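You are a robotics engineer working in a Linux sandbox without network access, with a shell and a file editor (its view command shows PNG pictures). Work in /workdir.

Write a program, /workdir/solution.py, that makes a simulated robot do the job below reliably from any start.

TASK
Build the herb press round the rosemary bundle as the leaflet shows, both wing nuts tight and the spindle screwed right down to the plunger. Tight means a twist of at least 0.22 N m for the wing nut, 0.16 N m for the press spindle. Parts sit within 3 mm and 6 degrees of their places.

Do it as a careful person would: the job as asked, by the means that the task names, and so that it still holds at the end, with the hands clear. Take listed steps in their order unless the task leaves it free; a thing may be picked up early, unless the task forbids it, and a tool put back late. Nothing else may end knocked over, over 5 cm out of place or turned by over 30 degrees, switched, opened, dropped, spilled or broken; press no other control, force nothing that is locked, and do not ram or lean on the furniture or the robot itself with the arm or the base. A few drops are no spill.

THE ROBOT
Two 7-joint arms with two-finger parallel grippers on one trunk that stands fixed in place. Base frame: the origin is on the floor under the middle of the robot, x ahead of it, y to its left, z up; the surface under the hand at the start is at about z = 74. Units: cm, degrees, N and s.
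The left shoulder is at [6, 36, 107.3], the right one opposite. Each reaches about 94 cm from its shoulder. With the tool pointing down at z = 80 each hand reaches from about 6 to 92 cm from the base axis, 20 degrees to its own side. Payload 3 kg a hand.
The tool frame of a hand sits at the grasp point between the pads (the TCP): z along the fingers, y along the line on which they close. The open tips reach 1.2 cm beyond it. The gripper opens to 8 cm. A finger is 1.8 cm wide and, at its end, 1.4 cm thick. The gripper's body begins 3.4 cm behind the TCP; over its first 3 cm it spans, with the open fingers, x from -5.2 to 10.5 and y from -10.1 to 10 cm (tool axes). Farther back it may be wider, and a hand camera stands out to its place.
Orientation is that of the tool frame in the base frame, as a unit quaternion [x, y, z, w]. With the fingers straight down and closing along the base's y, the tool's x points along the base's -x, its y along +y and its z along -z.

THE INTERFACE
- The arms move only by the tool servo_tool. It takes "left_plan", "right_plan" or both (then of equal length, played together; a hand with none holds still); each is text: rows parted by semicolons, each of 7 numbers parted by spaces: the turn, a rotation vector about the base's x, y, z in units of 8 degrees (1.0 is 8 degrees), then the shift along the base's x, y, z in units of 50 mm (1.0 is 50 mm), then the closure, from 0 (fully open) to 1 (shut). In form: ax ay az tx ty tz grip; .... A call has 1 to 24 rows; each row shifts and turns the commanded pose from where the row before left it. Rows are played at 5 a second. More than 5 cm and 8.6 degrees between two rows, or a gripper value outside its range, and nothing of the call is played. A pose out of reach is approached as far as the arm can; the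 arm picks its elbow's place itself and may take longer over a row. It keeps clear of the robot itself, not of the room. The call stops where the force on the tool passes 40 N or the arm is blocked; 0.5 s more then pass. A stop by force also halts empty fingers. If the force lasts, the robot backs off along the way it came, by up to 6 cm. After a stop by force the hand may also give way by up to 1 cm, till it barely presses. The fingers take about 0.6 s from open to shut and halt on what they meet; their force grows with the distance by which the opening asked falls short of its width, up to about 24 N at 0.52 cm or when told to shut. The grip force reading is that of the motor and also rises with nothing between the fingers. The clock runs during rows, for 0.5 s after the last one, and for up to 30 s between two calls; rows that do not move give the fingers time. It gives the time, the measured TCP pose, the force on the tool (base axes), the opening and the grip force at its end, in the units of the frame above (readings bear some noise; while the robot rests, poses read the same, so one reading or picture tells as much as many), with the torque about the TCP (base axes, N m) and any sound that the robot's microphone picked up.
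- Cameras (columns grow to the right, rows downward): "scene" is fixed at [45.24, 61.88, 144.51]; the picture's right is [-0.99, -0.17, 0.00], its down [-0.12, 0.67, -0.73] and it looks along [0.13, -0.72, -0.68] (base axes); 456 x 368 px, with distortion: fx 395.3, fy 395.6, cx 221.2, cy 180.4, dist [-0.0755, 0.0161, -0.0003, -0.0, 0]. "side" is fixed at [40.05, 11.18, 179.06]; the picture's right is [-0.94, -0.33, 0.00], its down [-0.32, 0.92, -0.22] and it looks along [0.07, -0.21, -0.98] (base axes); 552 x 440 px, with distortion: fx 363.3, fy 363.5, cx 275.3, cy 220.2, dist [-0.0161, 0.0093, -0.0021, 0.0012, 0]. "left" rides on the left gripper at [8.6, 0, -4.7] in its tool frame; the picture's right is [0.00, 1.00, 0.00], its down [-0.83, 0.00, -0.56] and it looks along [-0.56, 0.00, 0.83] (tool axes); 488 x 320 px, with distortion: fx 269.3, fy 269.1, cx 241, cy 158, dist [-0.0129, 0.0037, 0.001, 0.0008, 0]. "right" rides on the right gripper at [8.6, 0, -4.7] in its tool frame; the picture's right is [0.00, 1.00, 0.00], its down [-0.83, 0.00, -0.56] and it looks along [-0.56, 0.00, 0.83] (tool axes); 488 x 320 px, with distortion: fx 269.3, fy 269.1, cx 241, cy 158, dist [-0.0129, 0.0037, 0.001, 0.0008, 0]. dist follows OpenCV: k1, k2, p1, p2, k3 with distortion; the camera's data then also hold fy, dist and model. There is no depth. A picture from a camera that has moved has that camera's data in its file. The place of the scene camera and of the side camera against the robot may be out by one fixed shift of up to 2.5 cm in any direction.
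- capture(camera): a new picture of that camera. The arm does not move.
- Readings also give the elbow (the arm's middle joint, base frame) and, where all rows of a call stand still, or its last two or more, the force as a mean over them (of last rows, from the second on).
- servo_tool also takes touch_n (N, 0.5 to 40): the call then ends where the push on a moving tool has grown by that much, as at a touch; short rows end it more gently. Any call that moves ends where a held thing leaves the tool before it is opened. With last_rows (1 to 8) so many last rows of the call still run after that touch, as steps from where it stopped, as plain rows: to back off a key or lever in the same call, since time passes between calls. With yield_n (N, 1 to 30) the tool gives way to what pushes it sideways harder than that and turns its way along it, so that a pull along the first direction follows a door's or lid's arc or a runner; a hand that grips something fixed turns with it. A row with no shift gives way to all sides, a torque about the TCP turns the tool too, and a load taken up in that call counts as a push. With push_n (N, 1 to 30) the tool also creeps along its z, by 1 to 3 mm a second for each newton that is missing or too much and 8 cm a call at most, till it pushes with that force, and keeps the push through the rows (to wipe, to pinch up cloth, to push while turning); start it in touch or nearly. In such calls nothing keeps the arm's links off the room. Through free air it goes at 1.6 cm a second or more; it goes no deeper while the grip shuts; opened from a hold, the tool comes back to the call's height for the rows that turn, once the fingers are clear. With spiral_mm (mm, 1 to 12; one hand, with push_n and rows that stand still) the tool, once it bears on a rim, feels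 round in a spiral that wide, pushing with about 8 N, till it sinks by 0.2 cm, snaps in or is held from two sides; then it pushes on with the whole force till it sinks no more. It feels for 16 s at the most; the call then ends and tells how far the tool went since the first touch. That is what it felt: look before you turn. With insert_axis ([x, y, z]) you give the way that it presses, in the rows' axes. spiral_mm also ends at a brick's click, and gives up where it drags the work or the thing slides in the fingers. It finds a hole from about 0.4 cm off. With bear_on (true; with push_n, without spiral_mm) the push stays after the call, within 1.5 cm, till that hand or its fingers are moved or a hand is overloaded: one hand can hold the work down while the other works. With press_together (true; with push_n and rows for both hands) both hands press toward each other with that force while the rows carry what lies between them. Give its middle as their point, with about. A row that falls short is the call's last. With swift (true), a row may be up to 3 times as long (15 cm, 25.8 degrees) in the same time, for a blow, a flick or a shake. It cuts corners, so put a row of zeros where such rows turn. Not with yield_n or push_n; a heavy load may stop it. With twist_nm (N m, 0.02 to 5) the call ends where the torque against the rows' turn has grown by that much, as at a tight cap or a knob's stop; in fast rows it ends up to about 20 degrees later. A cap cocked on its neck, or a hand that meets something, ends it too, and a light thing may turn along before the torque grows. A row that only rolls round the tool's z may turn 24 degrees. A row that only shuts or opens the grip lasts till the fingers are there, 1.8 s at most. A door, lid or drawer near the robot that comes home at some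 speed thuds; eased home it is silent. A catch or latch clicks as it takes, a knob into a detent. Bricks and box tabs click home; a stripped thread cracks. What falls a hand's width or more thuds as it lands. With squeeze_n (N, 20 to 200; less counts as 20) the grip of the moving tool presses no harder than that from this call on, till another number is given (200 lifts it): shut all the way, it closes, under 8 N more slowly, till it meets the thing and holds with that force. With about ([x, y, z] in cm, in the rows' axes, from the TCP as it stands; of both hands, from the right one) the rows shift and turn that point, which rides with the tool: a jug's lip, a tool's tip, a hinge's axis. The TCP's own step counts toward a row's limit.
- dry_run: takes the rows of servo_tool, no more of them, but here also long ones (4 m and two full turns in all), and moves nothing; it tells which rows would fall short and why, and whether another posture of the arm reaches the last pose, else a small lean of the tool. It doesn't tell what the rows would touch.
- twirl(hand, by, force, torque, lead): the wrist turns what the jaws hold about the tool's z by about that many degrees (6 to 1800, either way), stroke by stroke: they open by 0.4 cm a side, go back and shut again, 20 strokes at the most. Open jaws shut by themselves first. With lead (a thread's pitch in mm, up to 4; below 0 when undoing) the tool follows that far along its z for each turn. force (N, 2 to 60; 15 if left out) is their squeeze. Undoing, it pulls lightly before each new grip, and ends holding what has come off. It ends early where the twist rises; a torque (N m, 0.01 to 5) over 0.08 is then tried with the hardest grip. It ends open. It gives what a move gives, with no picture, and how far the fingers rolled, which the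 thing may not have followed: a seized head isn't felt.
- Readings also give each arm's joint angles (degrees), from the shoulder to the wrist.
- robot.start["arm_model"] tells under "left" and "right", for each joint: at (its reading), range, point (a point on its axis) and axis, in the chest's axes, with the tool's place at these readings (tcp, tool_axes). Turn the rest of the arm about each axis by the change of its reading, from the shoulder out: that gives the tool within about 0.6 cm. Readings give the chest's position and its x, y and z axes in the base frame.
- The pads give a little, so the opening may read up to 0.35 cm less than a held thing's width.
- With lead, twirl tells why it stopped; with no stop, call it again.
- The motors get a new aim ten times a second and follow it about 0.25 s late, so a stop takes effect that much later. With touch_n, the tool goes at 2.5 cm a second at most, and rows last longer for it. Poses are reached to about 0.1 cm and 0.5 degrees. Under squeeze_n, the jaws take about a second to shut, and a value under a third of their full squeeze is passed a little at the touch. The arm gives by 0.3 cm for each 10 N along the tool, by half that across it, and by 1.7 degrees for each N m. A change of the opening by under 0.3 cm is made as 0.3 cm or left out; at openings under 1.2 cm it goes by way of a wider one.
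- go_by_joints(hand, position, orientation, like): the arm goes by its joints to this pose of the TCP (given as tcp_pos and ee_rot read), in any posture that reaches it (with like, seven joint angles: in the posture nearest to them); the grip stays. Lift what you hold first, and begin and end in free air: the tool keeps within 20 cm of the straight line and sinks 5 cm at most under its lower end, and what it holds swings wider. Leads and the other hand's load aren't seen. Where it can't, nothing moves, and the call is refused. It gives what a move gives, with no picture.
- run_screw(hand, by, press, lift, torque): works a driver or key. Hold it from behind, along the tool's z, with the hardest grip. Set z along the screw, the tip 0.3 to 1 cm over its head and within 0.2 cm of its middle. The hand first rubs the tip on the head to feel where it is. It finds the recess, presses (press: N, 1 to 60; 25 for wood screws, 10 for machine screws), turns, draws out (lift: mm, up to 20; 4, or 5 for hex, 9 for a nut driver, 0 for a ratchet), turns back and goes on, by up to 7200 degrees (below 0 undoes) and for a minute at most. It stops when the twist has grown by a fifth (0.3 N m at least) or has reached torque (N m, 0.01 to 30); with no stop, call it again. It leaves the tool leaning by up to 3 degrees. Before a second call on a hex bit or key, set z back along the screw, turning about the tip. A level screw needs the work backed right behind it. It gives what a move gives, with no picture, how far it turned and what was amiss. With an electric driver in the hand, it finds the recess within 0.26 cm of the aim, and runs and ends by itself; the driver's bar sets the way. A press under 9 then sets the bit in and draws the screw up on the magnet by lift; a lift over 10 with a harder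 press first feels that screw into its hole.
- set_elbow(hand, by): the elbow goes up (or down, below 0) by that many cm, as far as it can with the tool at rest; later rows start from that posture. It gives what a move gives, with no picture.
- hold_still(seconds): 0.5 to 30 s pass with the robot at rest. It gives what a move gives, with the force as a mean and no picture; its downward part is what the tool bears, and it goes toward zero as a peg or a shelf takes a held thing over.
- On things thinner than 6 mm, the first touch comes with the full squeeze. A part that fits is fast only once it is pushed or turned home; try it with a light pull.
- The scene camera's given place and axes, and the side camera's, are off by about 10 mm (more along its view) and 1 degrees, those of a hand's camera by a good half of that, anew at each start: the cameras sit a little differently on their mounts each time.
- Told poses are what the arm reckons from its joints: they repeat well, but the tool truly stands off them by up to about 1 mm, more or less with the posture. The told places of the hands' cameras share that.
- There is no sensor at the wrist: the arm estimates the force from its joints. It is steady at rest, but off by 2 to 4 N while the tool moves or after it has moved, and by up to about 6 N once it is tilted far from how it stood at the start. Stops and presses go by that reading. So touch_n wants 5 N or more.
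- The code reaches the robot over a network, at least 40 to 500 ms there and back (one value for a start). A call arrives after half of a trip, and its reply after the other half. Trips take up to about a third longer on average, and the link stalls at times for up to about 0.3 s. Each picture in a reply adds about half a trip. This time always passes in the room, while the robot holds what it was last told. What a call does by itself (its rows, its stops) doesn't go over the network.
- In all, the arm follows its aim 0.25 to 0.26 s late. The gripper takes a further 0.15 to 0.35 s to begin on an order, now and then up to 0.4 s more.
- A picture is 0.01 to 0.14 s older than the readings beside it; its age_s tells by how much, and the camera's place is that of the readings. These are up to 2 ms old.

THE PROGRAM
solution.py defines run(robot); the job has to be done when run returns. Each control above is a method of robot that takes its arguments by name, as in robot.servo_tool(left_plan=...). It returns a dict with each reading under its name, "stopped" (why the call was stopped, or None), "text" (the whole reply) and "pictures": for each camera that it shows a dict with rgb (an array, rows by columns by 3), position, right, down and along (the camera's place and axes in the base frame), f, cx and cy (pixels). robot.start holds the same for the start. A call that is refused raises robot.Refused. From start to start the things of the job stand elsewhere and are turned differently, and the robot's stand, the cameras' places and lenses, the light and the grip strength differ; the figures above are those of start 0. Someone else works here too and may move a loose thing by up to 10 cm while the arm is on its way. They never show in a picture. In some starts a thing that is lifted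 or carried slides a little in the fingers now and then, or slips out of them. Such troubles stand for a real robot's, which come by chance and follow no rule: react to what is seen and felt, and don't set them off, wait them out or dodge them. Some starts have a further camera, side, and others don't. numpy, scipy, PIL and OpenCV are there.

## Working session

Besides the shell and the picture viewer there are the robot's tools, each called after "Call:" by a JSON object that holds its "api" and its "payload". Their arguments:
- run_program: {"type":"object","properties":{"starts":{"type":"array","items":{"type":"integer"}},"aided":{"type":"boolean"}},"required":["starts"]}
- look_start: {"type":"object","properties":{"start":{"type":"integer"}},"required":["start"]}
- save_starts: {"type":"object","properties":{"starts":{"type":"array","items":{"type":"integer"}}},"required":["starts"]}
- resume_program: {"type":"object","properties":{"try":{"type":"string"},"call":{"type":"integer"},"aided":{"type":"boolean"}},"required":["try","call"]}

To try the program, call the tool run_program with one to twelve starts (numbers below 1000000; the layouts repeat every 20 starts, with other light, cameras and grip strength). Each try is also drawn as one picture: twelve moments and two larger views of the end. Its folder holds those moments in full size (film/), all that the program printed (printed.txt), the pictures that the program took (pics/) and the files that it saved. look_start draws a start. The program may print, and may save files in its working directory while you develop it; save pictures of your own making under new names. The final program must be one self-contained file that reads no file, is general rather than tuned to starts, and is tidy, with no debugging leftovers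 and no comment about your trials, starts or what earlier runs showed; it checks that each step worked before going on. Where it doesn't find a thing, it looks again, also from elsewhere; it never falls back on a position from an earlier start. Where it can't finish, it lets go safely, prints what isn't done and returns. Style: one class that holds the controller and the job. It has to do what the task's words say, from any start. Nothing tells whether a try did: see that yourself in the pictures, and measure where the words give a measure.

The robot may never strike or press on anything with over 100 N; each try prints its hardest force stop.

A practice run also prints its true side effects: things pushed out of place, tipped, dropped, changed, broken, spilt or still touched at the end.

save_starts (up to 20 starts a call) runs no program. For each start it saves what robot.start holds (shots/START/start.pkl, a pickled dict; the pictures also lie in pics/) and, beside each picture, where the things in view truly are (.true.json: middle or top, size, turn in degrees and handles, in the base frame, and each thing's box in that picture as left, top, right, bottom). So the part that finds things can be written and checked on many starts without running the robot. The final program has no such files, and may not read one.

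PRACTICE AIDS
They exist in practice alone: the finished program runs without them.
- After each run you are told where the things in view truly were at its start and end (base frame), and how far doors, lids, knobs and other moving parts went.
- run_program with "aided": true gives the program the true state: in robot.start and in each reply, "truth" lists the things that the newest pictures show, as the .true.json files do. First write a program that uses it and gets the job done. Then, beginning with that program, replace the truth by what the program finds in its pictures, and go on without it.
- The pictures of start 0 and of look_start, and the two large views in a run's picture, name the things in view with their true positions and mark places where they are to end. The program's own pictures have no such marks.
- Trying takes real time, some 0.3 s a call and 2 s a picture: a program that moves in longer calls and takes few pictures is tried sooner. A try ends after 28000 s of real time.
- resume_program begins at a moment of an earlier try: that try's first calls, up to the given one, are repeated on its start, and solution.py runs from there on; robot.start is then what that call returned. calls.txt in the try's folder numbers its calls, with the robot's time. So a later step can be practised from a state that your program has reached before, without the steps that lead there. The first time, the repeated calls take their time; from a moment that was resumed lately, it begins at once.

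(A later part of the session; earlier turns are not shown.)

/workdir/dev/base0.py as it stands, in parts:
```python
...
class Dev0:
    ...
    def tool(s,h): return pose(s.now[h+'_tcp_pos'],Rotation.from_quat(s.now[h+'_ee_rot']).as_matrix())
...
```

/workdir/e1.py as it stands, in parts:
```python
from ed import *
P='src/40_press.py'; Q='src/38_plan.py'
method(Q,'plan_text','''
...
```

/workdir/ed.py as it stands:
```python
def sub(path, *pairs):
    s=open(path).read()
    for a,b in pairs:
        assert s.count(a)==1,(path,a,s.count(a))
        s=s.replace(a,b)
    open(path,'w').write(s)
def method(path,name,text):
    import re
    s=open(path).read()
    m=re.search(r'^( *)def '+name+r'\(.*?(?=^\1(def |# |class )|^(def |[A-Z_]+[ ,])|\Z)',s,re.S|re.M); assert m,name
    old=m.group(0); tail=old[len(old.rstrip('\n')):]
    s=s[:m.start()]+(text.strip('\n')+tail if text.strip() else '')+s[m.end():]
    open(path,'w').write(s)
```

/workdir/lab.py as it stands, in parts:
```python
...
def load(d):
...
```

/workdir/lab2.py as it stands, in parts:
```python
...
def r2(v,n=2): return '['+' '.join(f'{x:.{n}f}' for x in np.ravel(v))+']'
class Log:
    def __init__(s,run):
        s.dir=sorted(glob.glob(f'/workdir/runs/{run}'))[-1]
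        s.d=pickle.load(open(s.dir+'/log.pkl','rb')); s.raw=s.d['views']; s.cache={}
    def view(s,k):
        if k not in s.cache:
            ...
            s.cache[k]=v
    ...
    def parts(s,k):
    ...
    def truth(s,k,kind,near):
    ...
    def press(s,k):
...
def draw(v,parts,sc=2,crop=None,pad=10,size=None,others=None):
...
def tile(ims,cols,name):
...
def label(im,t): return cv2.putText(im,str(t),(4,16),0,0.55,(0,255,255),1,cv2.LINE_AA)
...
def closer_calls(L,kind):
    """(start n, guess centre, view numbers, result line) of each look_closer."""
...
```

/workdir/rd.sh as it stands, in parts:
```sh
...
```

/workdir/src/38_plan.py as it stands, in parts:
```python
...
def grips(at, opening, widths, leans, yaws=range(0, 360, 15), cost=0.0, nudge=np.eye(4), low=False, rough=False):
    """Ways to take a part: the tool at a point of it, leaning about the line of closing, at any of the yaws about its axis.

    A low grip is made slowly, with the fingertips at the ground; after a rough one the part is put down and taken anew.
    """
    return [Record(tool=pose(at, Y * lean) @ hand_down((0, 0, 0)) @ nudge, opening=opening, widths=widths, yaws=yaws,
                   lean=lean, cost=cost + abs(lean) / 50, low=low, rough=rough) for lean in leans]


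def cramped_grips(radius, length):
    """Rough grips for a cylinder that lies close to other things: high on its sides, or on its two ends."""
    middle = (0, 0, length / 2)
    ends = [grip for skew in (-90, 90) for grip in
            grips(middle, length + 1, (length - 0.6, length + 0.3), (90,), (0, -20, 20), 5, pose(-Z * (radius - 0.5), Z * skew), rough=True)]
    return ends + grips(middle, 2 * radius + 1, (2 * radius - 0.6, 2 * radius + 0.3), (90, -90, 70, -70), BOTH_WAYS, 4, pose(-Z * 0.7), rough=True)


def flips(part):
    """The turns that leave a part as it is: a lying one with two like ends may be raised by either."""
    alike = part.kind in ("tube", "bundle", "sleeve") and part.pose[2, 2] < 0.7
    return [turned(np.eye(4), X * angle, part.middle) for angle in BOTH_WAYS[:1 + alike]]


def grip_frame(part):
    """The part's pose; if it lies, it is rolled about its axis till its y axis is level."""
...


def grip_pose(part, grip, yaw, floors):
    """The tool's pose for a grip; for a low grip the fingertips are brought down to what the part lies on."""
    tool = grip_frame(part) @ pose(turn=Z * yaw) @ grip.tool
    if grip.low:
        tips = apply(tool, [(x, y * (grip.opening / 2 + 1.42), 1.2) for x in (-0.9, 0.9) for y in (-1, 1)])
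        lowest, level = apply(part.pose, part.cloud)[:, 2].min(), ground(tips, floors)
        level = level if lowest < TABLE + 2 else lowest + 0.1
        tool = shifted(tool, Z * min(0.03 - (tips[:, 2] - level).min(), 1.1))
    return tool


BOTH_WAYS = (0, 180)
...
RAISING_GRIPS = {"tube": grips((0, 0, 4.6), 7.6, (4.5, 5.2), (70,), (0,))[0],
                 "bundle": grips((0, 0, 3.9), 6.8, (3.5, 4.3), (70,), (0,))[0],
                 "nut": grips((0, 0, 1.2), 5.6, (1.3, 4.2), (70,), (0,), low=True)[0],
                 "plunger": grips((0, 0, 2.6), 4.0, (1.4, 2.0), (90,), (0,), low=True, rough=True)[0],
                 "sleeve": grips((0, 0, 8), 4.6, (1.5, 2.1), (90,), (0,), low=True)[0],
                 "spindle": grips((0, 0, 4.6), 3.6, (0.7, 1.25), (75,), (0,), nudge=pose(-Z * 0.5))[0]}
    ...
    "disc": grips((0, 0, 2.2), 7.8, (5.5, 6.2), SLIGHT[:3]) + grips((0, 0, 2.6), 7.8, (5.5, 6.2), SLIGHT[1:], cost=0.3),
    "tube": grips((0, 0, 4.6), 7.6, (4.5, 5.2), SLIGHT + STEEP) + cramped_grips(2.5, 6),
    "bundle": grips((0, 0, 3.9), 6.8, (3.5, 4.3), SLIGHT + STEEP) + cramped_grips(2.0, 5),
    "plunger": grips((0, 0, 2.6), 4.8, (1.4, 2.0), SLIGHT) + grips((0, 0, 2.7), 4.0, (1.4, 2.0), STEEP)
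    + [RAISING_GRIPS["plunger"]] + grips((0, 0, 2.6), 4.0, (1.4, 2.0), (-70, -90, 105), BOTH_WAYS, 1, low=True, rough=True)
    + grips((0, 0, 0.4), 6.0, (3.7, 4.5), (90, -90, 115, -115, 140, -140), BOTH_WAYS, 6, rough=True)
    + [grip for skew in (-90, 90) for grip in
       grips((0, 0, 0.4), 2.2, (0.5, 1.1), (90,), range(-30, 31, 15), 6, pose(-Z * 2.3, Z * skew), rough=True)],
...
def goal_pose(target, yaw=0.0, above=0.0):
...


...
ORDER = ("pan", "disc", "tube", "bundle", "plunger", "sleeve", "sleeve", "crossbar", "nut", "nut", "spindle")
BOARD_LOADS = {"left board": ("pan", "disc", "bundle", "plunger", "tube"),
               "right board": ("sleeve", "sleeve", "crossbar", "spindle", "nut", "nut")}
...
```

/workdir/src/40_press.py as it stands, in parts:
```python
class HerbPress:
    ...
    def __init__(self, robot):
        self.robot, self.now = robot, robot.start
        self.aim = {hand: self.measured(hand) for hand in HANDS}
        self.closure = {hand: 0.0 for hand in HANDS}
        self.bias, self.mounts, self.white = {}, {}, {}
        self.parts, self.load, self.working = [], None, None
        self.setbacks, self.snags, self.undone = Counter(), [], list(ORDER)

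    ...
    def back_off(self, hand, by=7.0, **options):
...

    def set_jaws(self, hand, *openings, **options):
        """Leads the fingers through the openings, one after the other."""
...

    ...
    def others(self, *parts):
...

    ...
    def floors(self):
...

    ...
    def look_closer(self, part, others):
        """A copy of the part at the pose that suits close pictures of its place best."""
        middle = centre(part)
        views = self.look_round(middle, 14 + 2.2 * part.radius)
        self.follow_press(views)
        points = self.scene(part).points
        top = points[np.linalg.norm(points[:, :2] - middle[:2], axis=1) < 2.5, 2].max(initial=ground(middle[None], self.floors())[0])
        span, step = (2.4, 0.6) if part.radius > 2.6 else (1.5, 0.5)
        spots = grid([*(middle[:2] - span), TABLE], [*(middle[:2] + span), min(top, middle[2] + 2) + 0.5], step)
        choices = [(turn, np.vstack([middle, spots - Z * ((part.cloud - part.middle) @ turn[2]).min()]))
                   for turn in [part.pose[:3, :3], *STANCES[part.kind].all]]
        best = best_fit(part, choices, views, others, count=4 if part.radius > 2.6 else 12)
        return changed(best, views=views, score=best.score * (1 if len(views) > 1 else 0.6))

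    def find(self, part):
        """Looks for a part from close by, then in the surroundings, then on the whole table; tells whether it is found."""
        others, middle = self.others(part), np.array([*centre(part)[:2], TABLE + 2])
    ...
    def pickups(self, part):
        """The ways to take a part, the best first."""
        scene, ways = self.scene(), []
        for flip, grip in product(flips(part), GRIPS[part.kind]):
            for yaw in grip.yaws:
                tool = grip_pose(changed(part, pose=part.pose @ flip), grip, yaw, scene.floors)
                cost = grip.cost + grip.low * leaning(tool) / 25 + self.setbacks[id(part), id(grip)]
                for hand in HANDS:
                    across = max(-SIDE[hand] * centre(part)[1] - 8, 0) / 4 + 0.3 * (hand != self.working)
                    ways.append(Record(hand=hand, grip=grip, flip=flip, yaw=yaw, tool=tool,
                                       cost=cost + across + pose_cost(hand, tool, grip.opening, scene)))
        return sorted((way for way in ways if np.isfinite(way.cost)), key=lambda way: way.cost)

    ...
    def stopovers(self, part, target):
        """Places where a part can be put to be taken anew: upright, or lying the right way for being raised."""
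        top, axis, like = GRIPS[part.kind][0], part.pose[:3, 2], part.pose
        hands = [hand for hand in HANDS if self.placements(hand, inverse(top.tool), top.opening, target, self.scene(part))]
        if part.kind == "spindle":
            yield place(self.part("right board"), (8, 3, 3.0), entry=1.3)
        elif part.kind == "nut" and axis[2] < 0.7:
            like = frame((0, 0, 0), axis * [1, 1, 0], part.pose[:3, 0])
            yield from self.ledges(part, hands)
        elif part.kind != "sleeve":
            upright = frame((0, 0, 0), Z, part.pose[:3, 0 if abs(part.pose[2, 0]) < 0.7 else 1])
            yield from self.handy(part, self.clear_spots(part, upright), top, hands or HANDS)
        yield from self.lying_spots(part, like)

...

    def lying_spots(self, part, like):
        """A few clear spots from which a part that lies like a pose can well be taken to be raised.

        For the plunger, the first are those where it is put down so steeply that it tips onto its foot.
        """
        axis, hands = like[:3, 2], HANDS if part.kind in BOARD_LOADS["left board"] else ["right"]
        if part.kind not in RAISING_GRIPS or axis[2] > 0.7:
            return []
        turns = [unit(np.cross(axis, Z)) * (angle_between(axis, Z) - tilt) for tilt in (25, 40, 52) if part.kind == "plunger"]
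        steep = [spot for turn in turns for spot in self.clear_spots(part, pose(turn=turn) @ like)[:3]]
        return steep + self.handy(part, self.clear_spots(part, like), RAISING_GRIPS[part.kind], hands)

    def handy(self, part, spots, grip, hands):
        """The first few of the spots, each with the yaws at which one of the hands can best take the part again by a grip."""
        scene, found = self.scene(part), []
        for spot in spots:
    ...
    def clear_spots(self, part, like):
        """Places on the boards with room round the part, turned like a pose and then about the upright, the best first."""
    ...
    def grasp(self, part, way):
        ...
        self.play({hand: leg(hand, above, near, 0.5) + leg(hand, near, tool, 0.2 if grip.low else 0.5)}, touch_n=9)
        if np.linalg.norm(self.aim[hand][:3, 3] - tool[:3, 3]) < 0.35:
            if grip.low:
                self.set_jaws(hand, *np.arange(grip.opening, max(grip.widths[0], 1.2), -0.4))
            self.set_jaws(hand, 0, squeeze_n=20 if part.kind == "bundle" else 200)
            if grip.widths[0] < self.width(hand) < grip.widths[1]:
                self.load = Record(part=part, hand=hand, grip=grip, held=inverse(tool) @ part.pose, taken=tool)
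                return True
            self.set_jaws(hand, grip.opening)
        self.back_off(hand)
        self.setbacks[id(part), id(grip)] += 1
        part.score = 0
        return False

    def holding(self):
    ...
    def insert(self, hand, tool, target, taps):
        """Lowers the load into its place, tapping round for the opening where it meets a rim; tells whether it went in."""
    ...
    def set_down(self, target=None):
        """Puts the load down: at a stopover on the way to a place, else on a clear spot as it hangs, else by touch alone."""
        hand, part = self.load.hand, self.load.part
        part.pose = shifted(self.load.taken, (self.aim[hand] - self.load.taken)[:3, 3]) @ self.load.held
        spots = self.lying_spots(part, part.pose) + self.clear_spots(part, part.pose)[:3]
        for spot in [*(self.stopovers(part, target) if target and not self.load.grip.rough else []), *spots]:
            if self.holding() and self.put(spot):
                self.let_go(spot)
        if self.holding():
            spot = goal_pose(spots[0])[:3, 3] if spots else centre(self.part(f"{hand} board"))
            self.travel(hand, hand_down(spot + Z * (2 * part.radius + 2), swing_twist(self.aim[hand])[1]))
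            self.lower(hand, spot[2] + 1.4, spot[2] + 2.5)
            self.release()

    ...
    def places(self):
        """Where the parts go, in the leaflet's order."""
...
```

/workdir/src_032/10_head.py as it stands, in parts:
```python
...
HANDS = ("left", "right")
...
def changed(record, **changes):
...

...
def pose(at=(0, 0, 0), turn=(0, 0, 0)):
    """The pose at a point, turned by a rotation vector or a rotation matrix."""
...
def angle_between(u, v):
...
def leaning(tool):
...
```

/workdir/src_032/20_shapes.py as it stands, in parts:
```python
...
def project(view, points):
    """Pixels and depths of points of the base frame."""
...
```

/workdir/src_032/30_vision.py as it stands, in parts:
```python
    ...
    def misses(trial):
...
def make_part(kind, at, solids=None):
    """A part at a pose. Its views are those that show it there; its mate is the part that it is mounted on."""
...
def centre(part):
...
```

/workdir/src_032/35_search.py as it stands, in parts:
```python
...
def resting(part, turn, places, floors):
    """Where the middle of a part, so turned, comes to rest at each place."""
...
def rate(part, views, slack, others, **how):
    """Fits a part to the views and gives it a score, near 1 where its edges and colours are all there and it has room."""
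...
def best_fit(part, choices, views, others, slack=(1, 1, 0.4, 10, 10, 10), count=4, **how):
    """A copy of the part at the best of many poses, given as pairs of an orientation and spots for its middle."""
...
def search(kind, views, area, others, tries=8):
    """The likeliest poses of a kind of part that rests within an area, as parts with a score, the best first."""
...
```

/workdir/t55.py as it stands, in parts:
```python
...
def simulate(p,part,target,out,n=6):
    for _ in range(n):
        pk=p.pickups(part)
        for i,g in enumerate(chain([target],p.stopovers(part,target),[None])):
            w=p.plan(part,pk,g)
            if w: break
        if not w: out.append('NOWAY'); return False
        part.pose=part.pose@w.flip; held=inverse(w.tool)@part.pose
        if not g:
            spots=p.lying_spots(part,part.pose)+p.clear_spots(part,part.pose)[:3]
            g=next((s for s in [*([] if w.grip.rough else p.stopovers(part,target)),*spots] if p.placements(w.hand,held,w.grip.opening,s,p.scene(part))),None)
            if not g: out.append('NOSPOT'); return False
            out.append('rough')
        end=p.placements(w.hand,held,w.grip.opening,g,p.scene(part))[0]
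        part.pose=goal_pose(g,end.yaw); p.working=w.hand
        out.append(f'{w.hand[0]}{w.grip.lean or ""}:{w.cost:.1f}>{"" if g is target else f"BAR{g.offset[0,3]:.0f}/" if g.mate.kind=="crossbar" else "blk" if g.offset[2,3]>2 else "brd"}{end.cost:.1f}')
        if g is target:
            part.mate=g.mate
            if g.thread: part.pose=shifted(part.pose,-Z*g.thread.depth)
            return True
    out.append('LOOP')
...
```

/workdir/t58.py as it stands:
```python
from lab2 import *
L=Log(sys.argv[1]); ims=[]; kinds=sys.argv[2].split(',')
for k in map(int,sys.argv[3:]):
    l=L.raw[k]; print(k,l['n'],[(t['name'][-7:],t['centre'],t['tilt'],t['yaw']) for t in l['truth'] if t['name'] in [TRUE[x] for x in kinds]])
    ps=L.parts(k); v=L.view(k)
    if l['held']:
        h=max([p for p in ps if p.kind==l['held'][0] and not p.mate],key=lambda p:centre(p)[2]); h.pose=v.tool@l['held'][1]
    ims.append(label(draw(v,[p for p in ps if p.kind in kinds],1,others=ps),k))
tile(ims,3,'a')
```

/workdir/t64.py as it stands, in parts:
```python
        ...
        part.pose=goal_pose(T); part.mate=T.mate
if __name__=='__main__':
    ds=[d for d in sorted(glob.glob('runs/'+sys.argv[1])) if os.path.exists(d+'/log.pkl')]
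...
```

```bash
cd /workdir; ./rd.sh 033_start338 'DROP tube' 14 70
```

```text
  > find tube [57.03 30.17 83.25] tilt 89.9 sc 0.00 ERR [-3.67 -1.73 5.95] ttilt 89 t=280.3 n=142
    > survey <bound method look of <<run_path>.HerbPress object at 0x7f607a964830>> t=358.7 n=180
      . 182 r1  p=[44.94, -47.94, 103.98] F=[-2.0, -0.2, 0.8] M=-0.02 w=7.99 g=0.0  
    < survey = list16 
        . 208 elbow right [10.5, -42.5, 139.01] t=406.4 ['right hand out of reach, approached as far as the arm can: row 1']
  < find = True tube [76.62 41.58 76.47] tilt 90.4 ERR [0.02 -0.02 -0.03] ttilt 90
  - plan tube list23 = way(l [75.8 43.0 76.5] lean 50 roll 127 str 60 glean -40 at [0.0 0.0 4.6] cost 2.8) 
  > grasp tube way(l [75.8 43.0 76.5] lean 50 roll 127 str 60 glean -40 at [0.0 0.0 4.6] cost 2.8) t=420.3 n=217
    - confirm tube view84 = True tube [76.62 41.58 76.47] tilt 89.7 ERR [0.02 -0.02 -0.03] ttilt 90 rate 1.06
    . 221 l1  p=[75.9, 42.99, 81.04] F=[1.0, 1.2, -0.6] M=-0.08 w=7.59 g=0.1  
    . 222 l10 {'touch_n': 9} p=[75.86, 43.01, 78.74] F=[1.0, 1.6, 1.2] M=-0.05 w=7.59 g=0.0 STOP touch; 
  < grasp = False 
  > find tube [76.62 41.58 76.47] tilt 89.7 sc 0.00 ERR [0.02 -0.02 -0.03] ttilt 90 t=433.1 n=223
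  < find = True tube [76.64 41.60 76.43] tilt 90.2 ERR [0.04 -0.00 -0.07] ttilt 90
  - plan tube list23 = way(l [75.9 43.0 76.4] lean 20 roll -34 str 60 glean 70 at [0.0 0.0 4.6] cost 3.5) 
  > grasp tube way(l [75.9 43.0 76.4] lean 20 roll -34 str 60 glean 70 at [0.0 0.0 4.6] cost 3.5) t=447.5 n=232
    - confirm tube view88 = True tube [76.65 41.59 76.41] tilt 90.1 ERR [0.05 -0.01 -0.09] ttilt 90 rate 0.81
    . 235 l1  p=[75.86, 42.89, 80.93] F=[0.6, 0.6, 0.3] M=-0.1 w=7.59 g=0.1  
    . 236 l10 {'touch_n': 9} p=[75.87, 43.09, 79.07] F=[0.1, 0.8, 0.9] M=0.01 w=7.59 g=0.1 STOP touch; 
  < grasp = False 
  > find tube [76.65 41.59 76.41] tilt 90.1 sc 0.00 ERR [0.05 -0.01 -0.09] ttilt 90 t=460.5 n=237
        . 238 elbow left [30.9, 45.9, 126.01] t=462.1 ['left hand out of reach, approached as far as the arm can: row 1']
  < find = True tube [76.62 41.58 76.45] tilt 90.1 ERR [0.02 -0.02 -0.05] ttilt 90
  - plan tube list23 = way(l [75.8 43.0 76.4] lean 50 roll 127 str 60 glean -40 at [0.0 0.0 4.6] cost 3.8) 
  > grasp tube way(l [75.8 43.0 76.4] lean 50 roll 127 str 60 glean -40 at [0.0 0.0 4.6] cost 3.8) t=470.7 n=246
    - confirm tube view92 = True tube [76.62 41.59 76.44] tilt 89.9 ERR [0.02 -0.01 -0.06] ttilt 90 rate 1.05
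    . 250 l1  p=[75.83, 42.94, 80.96] F=[2.5, 0.5, 0.0] M=-0.07 w=7.59 g=0.0  
    . 251 l10 {'touch_n': 9} p=[75.81, 42.97, 79.01] F=[1.7, 1.6, 0.3] M=-0.11 w=7.59 g=0.0 STOP touch; 
  < grasp = False 
  > find tube [76.62 41.59 76.44] tilt 89.9 sc 0.00 ERR [0.02 -0.01 -0.06] ttilt 90 t=483.9 n=252
  < find = True tube [76.64 41.58 76.41] tilt 90.0 ERR [0.04 -0.02 -0.09] ttilt 90
  - plan tube list23 = way(l [75.8 43.0 76.4] lean 20 roll -34 str 60 glean 70 at [0.0 0.0 4.6] cost 4.5) 
  > grasp tube way(l [75.8 43.0 76.4] lean 20 roll -34 str 60 glean 70 at [0.0 0.0 4.6] cost 4.5) t=498.6 n=261
    - confirm tube view96 = True tube [76.65 41.58 76.40] tilt 90.2 ERR [0.05 -0.02 -0.10] ttilt 90 rate 0.8
    . 264 l1  p=[75.87, 43.06, 80.89] F=[1.2, 1.9, 0.5] M=-0.02 w=7.59 g=0.0  
    . 265 l10 {'touch_n': 9} p=[75.91, 43.0, 78.92] F=[0.4, 0.7, 1.9] M=0.06 w=7.59 g=0.3 STOP touch; 
  < grasp = False 
  > find tube [76.65 41.58 76.40] tilt 90.2 sc 0.00 ERR [0.05 -0.02 -0.10] ttilt 90 t=511.8 n=266
  < find = True tube [76.64 41.58 76.43] tilt 90.0 ERR [0.04 -0.02 -0.07] ttilt 90
  - plan tube list23 = way(l [75.8 43.0 76.4] lean 50 roll 127 str 60 glean -40 at [0.0 0.0 4.6] cost 4.8) 
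  > grasp tube way(l [75.8 43.0 76.4] lean 50 roll 127 str 60 glean -40 at [0.0 0.0 4.6] cost 4.8) t=520.5 n=274
    - confirm tube view100 = True tube [76.63 41.59 76.43] tilt 90.0 ERR [0.03 -0.01 -0.07] ttilt 90 rate 1.04
    . 278 l1  p=[75.84, 42.96, 81.01] F=[1.8, 3.0, -0.2] M=-0.22 w=7.59 g=0.0  
    . 279 l10 {'touch_n': 9} p=[75.83, 42.97, 78.8] F=[1.6, 3.0, -0.1] M=-0.23 w=7.59 g=0.0 STOP touch; 
  < grasp = False 
  > find tube [76.63 41.59 76.43] tilt 90.0 sc 0.00 ERR [0.03 -0.01 -0.07] ttilt 90 t=533.8 n=280
  < find = True tube [76.62 41.57 76.44] tilt 90.0 ERR [0.02 -0.03 -0.06] ttilt 90
  - plan tube list23 = way(l [75.8 43.0 76.4] lean 20 roll -34 str 60 glean 70 at [0.0 0.0 4.6] cost 5.5) 
  > grasp tube way(l [75.8 43.0 76.4] lean 20 roll -34 str 60 glean 70 at [0.0 0.0 4.6] cost 5.5) t=548.4 n=289
    - confirm tube view104 = True tube [76.64 41.58 76.42] tilt 90.2 ERR [0.04 -0.02 -0.08] ttilt 90 rate 0.82
    . 292 l1  p=[75.85, 43.02, 80.87] F=[1.1, 0.6, 0.8] M=-0.06 w=7.59 g=0.0  
    . 293 l10 {'touch_n': 9} p=[75.92, 42.95, 78.76] F=[1.1, 0.2, 2.3] M=-0.08 w=7.59 g=0.0 STOP touch; 
  < grasp = False 
  > find tube [76.64 41.58 76.42] tilt 90.2 sc 0.00 ERR [0.04 -0.02 -0.08] ttilt 90 t=562.4 n=294
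  < find = True tube [76.63 41.59 76.43] tilt 90.1 ERR [0.03 -0.01 -0.07] ttilt 90
  - plan tube list23 = way(l [75.8 43.0 76.4] lean 50 roll 127 str 60 glean -40 at [0.0 0.0 4.6] cost 5.8) 
  > grasp tube way(l [75.8 43.0 76.4] lean 50 roll 127 str 60 glean -40 at [0.0 0.0 4.6] cost 5.8) t=571.9 n=302
```

```bash
cd /workdir; python - <<'E'
from lab2 import *
L=Log('033_start338'); ims=[]
for k in (83,84,87,88):
    v=L.view(k); ims.append(label(draw(v,[p for p in L.parts(k) if p.kind=='tube'],sc=1),k))
tile(ims,2,'a')
E
```

```text
(no output)
```

View /workdir/v/a.png

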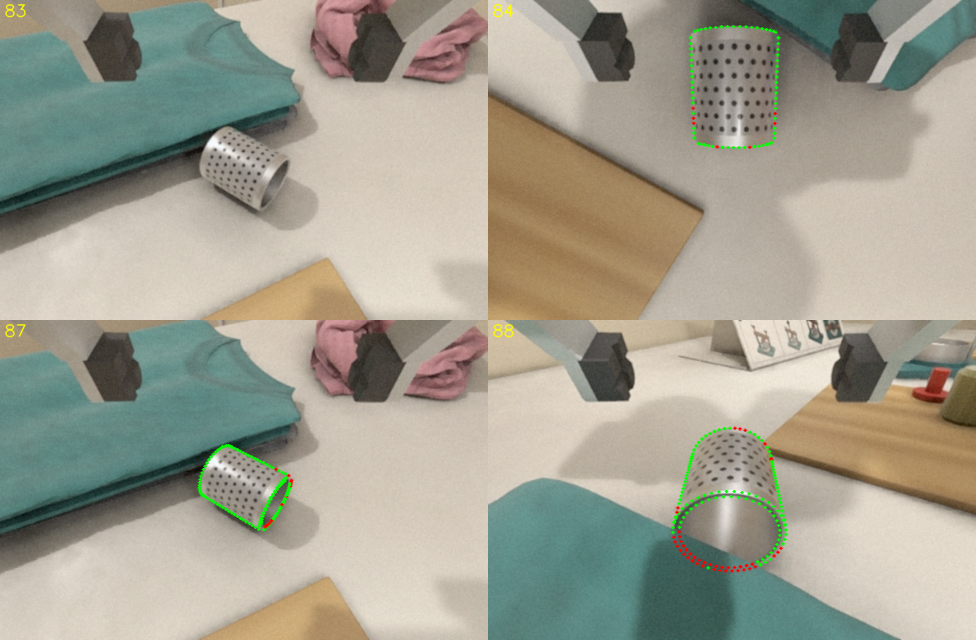

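```bash
cd /workdir; cat > t70.py <<'E'
# upright vs flipped vs side for the disc in close looks
from lab2 import *
from multiprocessing import Pool
def one(d):
    L=Log(os.path.basename(d)); ims=[]
    for n,c,ks,res in closer_calls(L,'disc'):
        t=L.truth(ks[-1],'disc',c)
        if not t or np.linalg.norm(np.subtract(t['centre'],c)[:2])>2.5: continue
        views=[L.view(k) for k in ks]; parts=L.parts(ks[0]); others=[p for p in parts if p.kind!='disc']; out=[]
        for tilt in (0,180):
            turn=pose(turn=X*tilt)[:3,:3]; p=make_part('disc',np.eye(4)); p.pose=pose(np.array(t['centre'])-turn@p.middle,turn)
            out.append(rate(p,views,(1,1,0.4,10,10,10),others))
        print(d[5:],ks,'true tilt',t['tilt'],r2(out),flush=True)
if __name__=='__main__':
    ds=[d for pat in sys.argv[1:] for d in sorted(glob.glob('runs/'+pat)) if os.path.exists(d+'/log.pkl')]
    with Pool(2) as P: P.map(one,ds,1)
E
python t70.py '033_*' '032_*' '025_*' '021_start218'; python - <<'E'
import sys; sys.path.insert(0,'/workdir')
from lab2 import *
ims=[]
for r in ('033_start328','033_start321'):
    L=Log(r); n,c,ks,res=closer_calls(L,'disc')[-1]
    for k in ks[:3]:
        v=L.view(k); t=L.truth(k,'disc',c); p=make_part('disc',np.eye(4)); p.pose=pose(np.array(t['centre'])-p.middle); u=project(v,np.array(t['centre']))[0]
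        ims.append(cv2.resize(cv2.getRectSubPix(v.rgb[:,:,::-1].copy(),(110,110),tuple(u)),None,fx=3,fy=3,interpolation=cv2.INTER_CUBIC)[::-1,::-1].copy())
tile(ims,3,'a')
E
```

```text
033_start320 [26, 27, 28] true tilt 0 [1.10 1.12]
033_start321 [22, 23, 24] true tilt 0 [1.07 1.17]
033_start325 [22, 23, 24] true tilt 0 [1.21 1.19]
033_start326 [22, 23, 24] true tilt 0 [1.18 1.22]
033_start328 [40, 41, 42] true tilt 180 [0.69 0.56]
033_start331 [22, 23, 24] true tilt 0 [1.19 1.20]
033_start331 [32, 33, 34] true tilt 0 [1.13 1.11]
033_start332 [26, 27, 28] true tilt 0 [1.08 1.20]
033_start333 [22, 23, 24] true tilt 0 [1.10 1.19]
033_start336 [22, 23, 24] true tilt 0 [1.19 1.18]
033_start333 [32, 33, 34] true tilt 0 [1.08 1.06]
033_start338 [26, 27, 28] true tilt 0 [1.13 1.20]
033_start339 [30, 31, 32] true tilt 0 [1.15 1.18]
033_start338 [32, 33, 34] true tilt 0 [1.07 1.05]
025_start246 [27, 28, 29] true tilt 0 [1.00 1.00]
021_start218 [24, 25, 26] true tilt 0 [1.19 1.17]
021_start218 [27, 28, 29] true tilt 0 [1.18 1.16]
```

View /workdir/v/a.png

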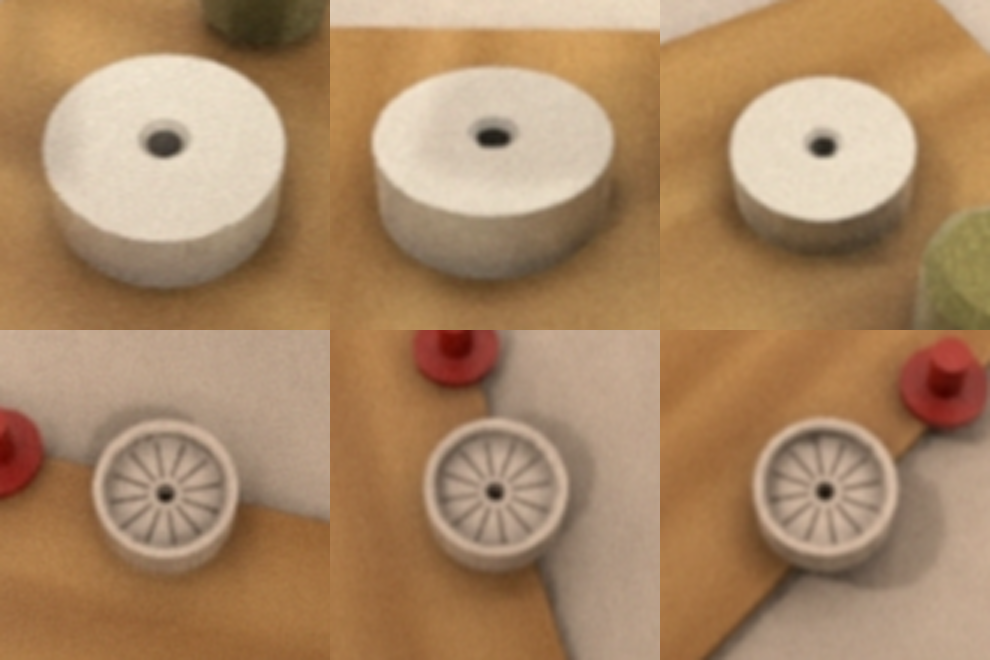

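```bash
cd /workdir; ./rd.sh 033_start320 'DROP sleeve' 1 24 230; python t58.py 033_start320 sleeve $(grep -A40 'DROP sleeve' runs/033_start320/out.txt | grep -oE 'view[0-9]+' | head -3 | tr -d 'view' | tr '\n' ' ')
```

```text
DROP sleeve [67.79 -37.14 92.42]
. 345 r1  p=[67.76, -37.16, 92.42] F=[-1.5, -2.3, -0.7] M=0.03 w=8.0 g=0.1  heard: thud | stops so far: 1, the hardest at 40 N
. 346 r1  p=[67.77, -37.15, 95.4] F=[-2.8, -0.2, 0.5] M=-0.03 w=8.0 g=0.0  stops so far: 1, the hardest at 40 N
> install sleeve [67.78 -37.12 88.72] tilt 0.3 sc 0.00 ERR [-6.62 0.58 13.02] ttilt 90 on base [7.8 0.0 1.6] t=631.4 n=346
  > find sleeve [67.78 -37.12 88.72] tilt 0.3 sc 0.00 ERR [-6.62 0.58 13.02] ttilt 90 t=631.4 n=346
  < find = True sleeve [70.82 -35.46 75.62] tilt 89.4 ERR [-3.58 2.24 -0.08] ttilt 90
  - plan sleeve list28 = way(r [71.7 -36.0 76.3] lean 19 roll 111 str 64 glean 70 at [0.0 0.0 6.5] cost 3.0) 
  > grasp sleeve way(r [71.7 -36.0 76.3] lean 19 roll 111 str 64 glean 70 at [0.0 0.0 6.5] cost 3.0) t=642.2 n=354
    - confirm sleeve view98 = True sleeve [70.85 -35.48 75.63] tilt 89.3 ERR [-3.55 2.22 -0.07] ttilt 90 rate 0.71
    . 357 r1  p=[71.75, -36.01, 80.73] F=[-2.3, 1.3, 2.5] M=0.13 w=4.6 g=0.0  stops so far: 1, the hardest at 40 N
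    . 358 r11 {'touch_n': 9} p=[71.79, -36.05, 76.33] F=[-1.7, -1.0, 4.4] M=0.07 w=4.6 g=0.1  stops so far: 1, the hardest at 40 N
    . 360 r1 {'squeeze_n': 200} p=[71.72, -36.1, 76.32] F=[-2.8, -1.9, 7.6] M=0.04 w=1.72 g=33.8  stops so far: 1, the hardest at 40 N
  < grasp = True 
  . 361 r5 {'touch_n': 15} p=[71.66, -36.04, 82.12] F=[-2.2, 1.5, -1.3] M=0.1 w=1.72 g=34.9  stops so far: 1, the hardest at 40 N
  - measure_load view99 = False sleeve [70.78 -35.53 81.63] tilt 89.5 ERR [-3.52 2.17 0.13] ttilt 90 held [-5.94 0.00 2.71] ax [0.94 0.00 -0.34] 0.51 [0.51]
  > put on base [7.8 0.0 1.6] t=661.3 n=362
    . 365 r1  p=[67.77, -4.7, 98.01] F=[1.7, -3.7, -0.6] M=0.12 w=1.72 g=34.0  stops so far: 1, the hardest at 40 N
    - measure_load view100 = False sleeve [68.01 -5.09 96.96] tilt 0.2 ERR [-0.09 0.21 -4.14] ttilt 1 held [-5.94 0.00 2.71] ax [0.94 0.00 -0.34] 0.37 [0.37]
  < put = False 
  > set_down on base [7.8 0.0 1.6] t=668.0 n=366
    > put on left board [-10.0 -4.5 0.8] t=668.0 n=366
      - measure_load view101 = False sleeve [65.57 7.96 78.60] tilt 88.9 ERR [4.17 0.06 0.10] ttilt 89 held [-5.94 0.00 2.71] ax [0.94 0.00 -0.34] 0.38 [0.38]
    < put = False 
    > put on left board [-10.0 0.5 0.8] t=677.9 n=370
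98 356 [(' sleeve', [64.0, -20.3, 81.1], 0, -89.0), (' sleeve', [74.4, -37.7, 75.7], 90, 59.0)]
99 362 [(' sleeve', [64.0, -20.3, 81.1], 0, -89.0), (' sleeve', [74.3, -37.7, 81.5], 90, 59.0)]
100 366 [(' sleeve', [64.0, -20.3, 81.1], 0, -89.0), (' sleeve', [68.1, -5.3, 101.1], 1, 8.0)]
```

View /workdir/v/a.png

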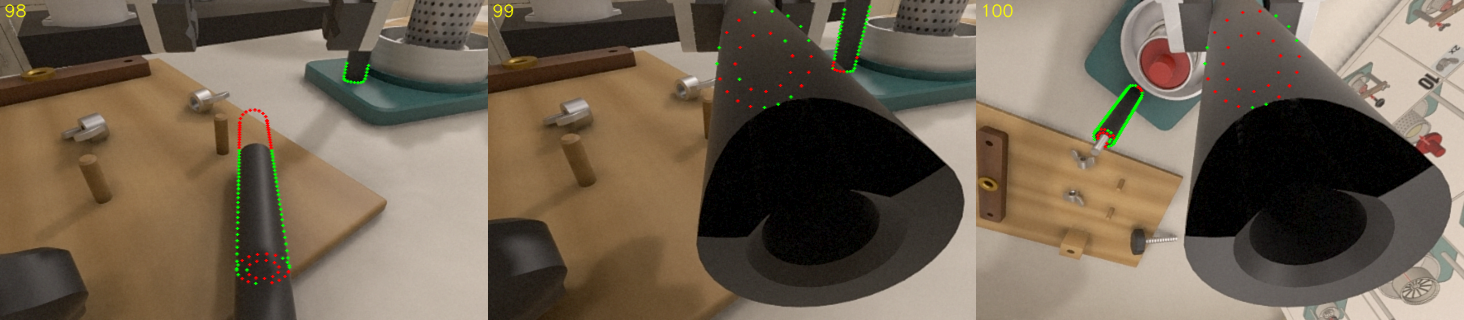

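```bash
cd /workdir; python - <<'E'
from ed import *
import re
s=open('src/38_plan.py').read()
a=s.index('def cramped_grips'); b=s.index('def flips(part)')
s=s[:a]+'''def snatches(openings, widths, above):
    """Rough grips for a part that is hard to get at: a little above its middle, from any side, however it lies."""
    return [changed(grip, level=True) for opening in openings for grip in
            grips(Z * above, opening, widths, (0, 25, -25, 45, -45), cost=6, rough=True)]


'''+s[b:]
open('src/38_plan.py','w').write(s)
sub('src/38_plan.py',
('lean=lean, cost=cost + abs(lean) / 50, low=low, rough=rough)','lean=lean, cost=cost + abs(lean) / 50, low=low, rough=rough, level=False)'),
('    tool = grip_frame(part) @ pose(turn=Z * yaw) @ grip.tool','    tool = (pose(centre(part)) if grip.level else grip_frame(part)) @ pose(turn=Z * yaw) @ grip.tool'),
('cramped_grips(2.5, 6)','snatches((6.0, 7.2), (4.4, 7.0), 0.6)'),
('cramped_grips(2.0, 5)','snatches((5.0, 6.2), (3.4, 6.0), 0.6)'),
('''                 "plunger": grips((0, 0, 2.6), 4.0, (1.4, 2.0), (90,), (0,), low=True, rough=True)[0],
''',''),
('''    + [RAISING_GRIPS["plunger"]] + grips((0, 0, 2.6), 4.0, (1.4, 2.0), (-70, -90, 105), BOTH_WAYS, 1, low=True, rough=True)
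    + grips((0, 0, 0.4), 6.0, (3.7, 4.5), (90, -90, 115, -115, 140, -140), BOTH_WAYS, 6, rough=True)
''','''    + grips((0, 0, 2.6), 4.0, (1.4, 2.0), (-70, 90, -90, 105), BOTH_WAYS, low=True, rough=True) + snatches((5.2, 6.4), (1.4, 5.0), 0.4)
'''))
method('src/40_press.py','lying_spots','''    def lying_spots(self, part, like):
        """A few clear spots from which a part that lies like a pose can well be taken to be raised."""
        if part.kind not in RAISING_GRIPS or like[2, 2] > 0.7:
            return []
        hands = HANDS if part.kind in BOARD_LOADS["left board"] else ["right"]
        return self.handy(part, self.clear_spots(part, like), RAISING_GRIPS[part.kind], hands)

    def tipping_spots(self, part):
        """Clear spots for a fallen plunger in the fingers, the more upright the sooner: let go there, it tips onto its foot."""
        if part.kind != "plunger" or part.pose[2, 2] > 0.7:
            return []
        likes = [pose(turn=self.load.taken[:3, 1] * angle) @ part.pose for angle in range(-100, 101, 10)]
        likes = sorted((like for like in likes if like[2, 2] > part.pose[2, 2] + 0.3), key=lambda like: -like[2, 2])
        return [spot for like in likes for spot in self.clear_spots(part, like)[:2]]
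''')
sub('src/40_press.py',
('spots = self.lying_spots(part, part.pose) + self.clear_spots(part, part.pose)[:3]','spots = self.tipping_spots(part) + self.lying_spots(part, part.pose) + self.clear_spots(part, part.pose)[:3]'),
('self.setbacks, self.snags, self.undone = Counter(), [], list(ORDER)','self.setbacks, self.snags, self.misses, self.undone = Counter(), [], [], list(ORDER)'),
('''                cost = grip.cost + grip.low * leaning(tool) / 25 + self.setbacks[id(part), id(grip)]
''','''                cost = grip.cost + grip.low * leaning(tool) / 25 + self.setbacks[id(part), id(grip)]
                cost += sum((miss[:3, 1] @ tool[:3, 1]) ** 4 for miss in self.misses if np.linalg.norm((miss - tool)[:3, 3]) < 1.5)
'''),
('''            self.set_jaws(hand, grip.opening)
        self.back_off(hand)
        self.setbacks[id(part), id(grip)] += 1
''','''            self.set_jaws(hand, grip.opening)
        else:
            self.misses.append(tool)
        self.back_off(hand)
        self.setbacks[id(part), id(grip)] += 1
'''),
('''        best = best_fit(part, choices, views, others, count=4 if part.radius > 2.6 else 12)
''','''        best = best_fit(part, choices, views, others, count=4 if part.radius > 2.6 else 12)
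        if part.kind in ("sleeve", "crossbar"):
            slides = np.outer(np.arange(-7, 7.1, 0.25), best.pose[:3, np.ptp(part.cloud, axis=0).argmax()])
            best = max(best, best_fit(part, [(best.pose[:3, :3], centre(best) + slides)], views, others), key=lambda trial: trial.score)
'''))
s=open('t55.py').read()
s=s.replace("spots=p.lying_spots(part,part.pose)+","p.load=Record(taken=w.tool,part=part,hand=w.hand); tips=p.tipping_spots(part); p.load=None\n            spots=tips+p.lying_spots(part,part.pose)+")
s=s.replace("part.pose=goal_pose(g,end.yaw); p.working=w.hand\n","""part.pose=goal_pose(g,end.yaw); p.working=w.hand
        if part.kind=='plunger' and g is not target:
            t=angle_between(part.pose[:3,2],Z); out.append(f'tilt{t:.0f}'); turn=(pose(turn=Z*np.random.uniform(0,360))@pose(turn=X*(0 if t<58 else 115 if t<155 else 180)))[:3,:3]
            part.pose=pose(resting(part,turn,centre(part)[None,:2],p.floors())[0]-turn@part.middle,turn)
""")
open('t55.py','w').write(s)
E
cat > t71.py <<'E'
from t55 import *
def one(a):
    r,kind=a; L=Log(r); k=len(L.raw)-1
    if kind=='plunger':
        lines=open(L.dir+'/out.txt').read().split('\n'); n=int(re.search(r' n=(\d+)',next(l for l in lines if '> make_room' in l)).group(1)); k=next(i for i,x in enumerate(L.raw) if x['n']>n)
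    p=L.press(k); part=p.part(kind); T=dict(zip(ORDER,p.places()))[kind]; out=[]; c=centre(part); t0=time.time()
    print(r,kind,r2(c,0),simulate(p,part,T,out,5),' '.join(out),'%.0fs'%(time.time()-t0),flush=True)
with Pool(2) as P: P.map(one,[('033_start323','plunger'),('033_start326','plunger'),('033_start332','plunger'),('032_start313','plunger'),('033_start338','tube')],1)
L=Log('033_start320'); n,c,ks,res=[x for x in closer_calls(L,'sleeve') if x[0]==346][0]; p=L.press(ks[0]); p.look_round=lambda *a:[L.view(k) for k in ks]; p.follow_press=lambda v:0
part=min((q for q in p.parts if q.kind=='sleeve'),key=lambda q:np.linalg.norm(centre(q)-c)); b=p.look_closer(part,p.others(part)); print(res,'\n',r2(centre(b)),b.score)
E
python t71.py; time python t64.py '032_*' 2 plunger:115 plunger:180 tube:90 bundle:90 > /tmp/t64a.txt 2>&1; awk '{print $2, ($0~/ OK /?"ok":"bad")}' /tmp/t64a.txt | sort | uniq -c; grep -E "BAD|Error" /tmp/t64a.txt | cut -c1-190
```

```text
033_start326 plunger [87 -2 75] False NOWAY 1s
033_start323 plunger [80 -3 75] False NOWAY 2s
033_start332 plunger [86 4 76] False NOWAY 2s
033_start338 tube [77 42 76] True l-40:2.8>brd0.2 l:0.1>0.2 6s
032_start313 plunger [70 31 76] True rough tilt55 l-90:6.0>brd0.2 l:0.1>0.2 6s
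< look_closer = sleeve [70.82 -35.46 75.62] tilt 89.4 sc 0.71 ERR [-3.58 2.24 -0.08] ttilt 90 yaw 59/59 
 [74.50 -37.65 75.65] 1.271336524758001
     24 bundle:90 ok
      1 plunger:115 bad
     23 plunger:115 ok
      2 plunger:180 bad
     22 plunger:180 ok
     24 tube:90 ok
032_start307 plunger:180 [73.9 6.7 75.7] yaw 18 gap 1.2 BAD NOWAY
032_start310 plunger:115 [91.0 3.3 75.5] yaw -24 gap 4.4 BAD NOWAY
032_start310 plunger:180 [79.9 -3.8 75.7] yaw 167 gap 4.5 BAD rough tilt100 l-25:8.5>brd1.3 rough tilt115 l-25:7.4>brd0.3 rough tilt75 l25:7.4>brd1.3 rough tilt25 l90:6.0>brd1.9 LOOP
real	6m31.475s
user	12m33.029s
sys	0m4.378s
```

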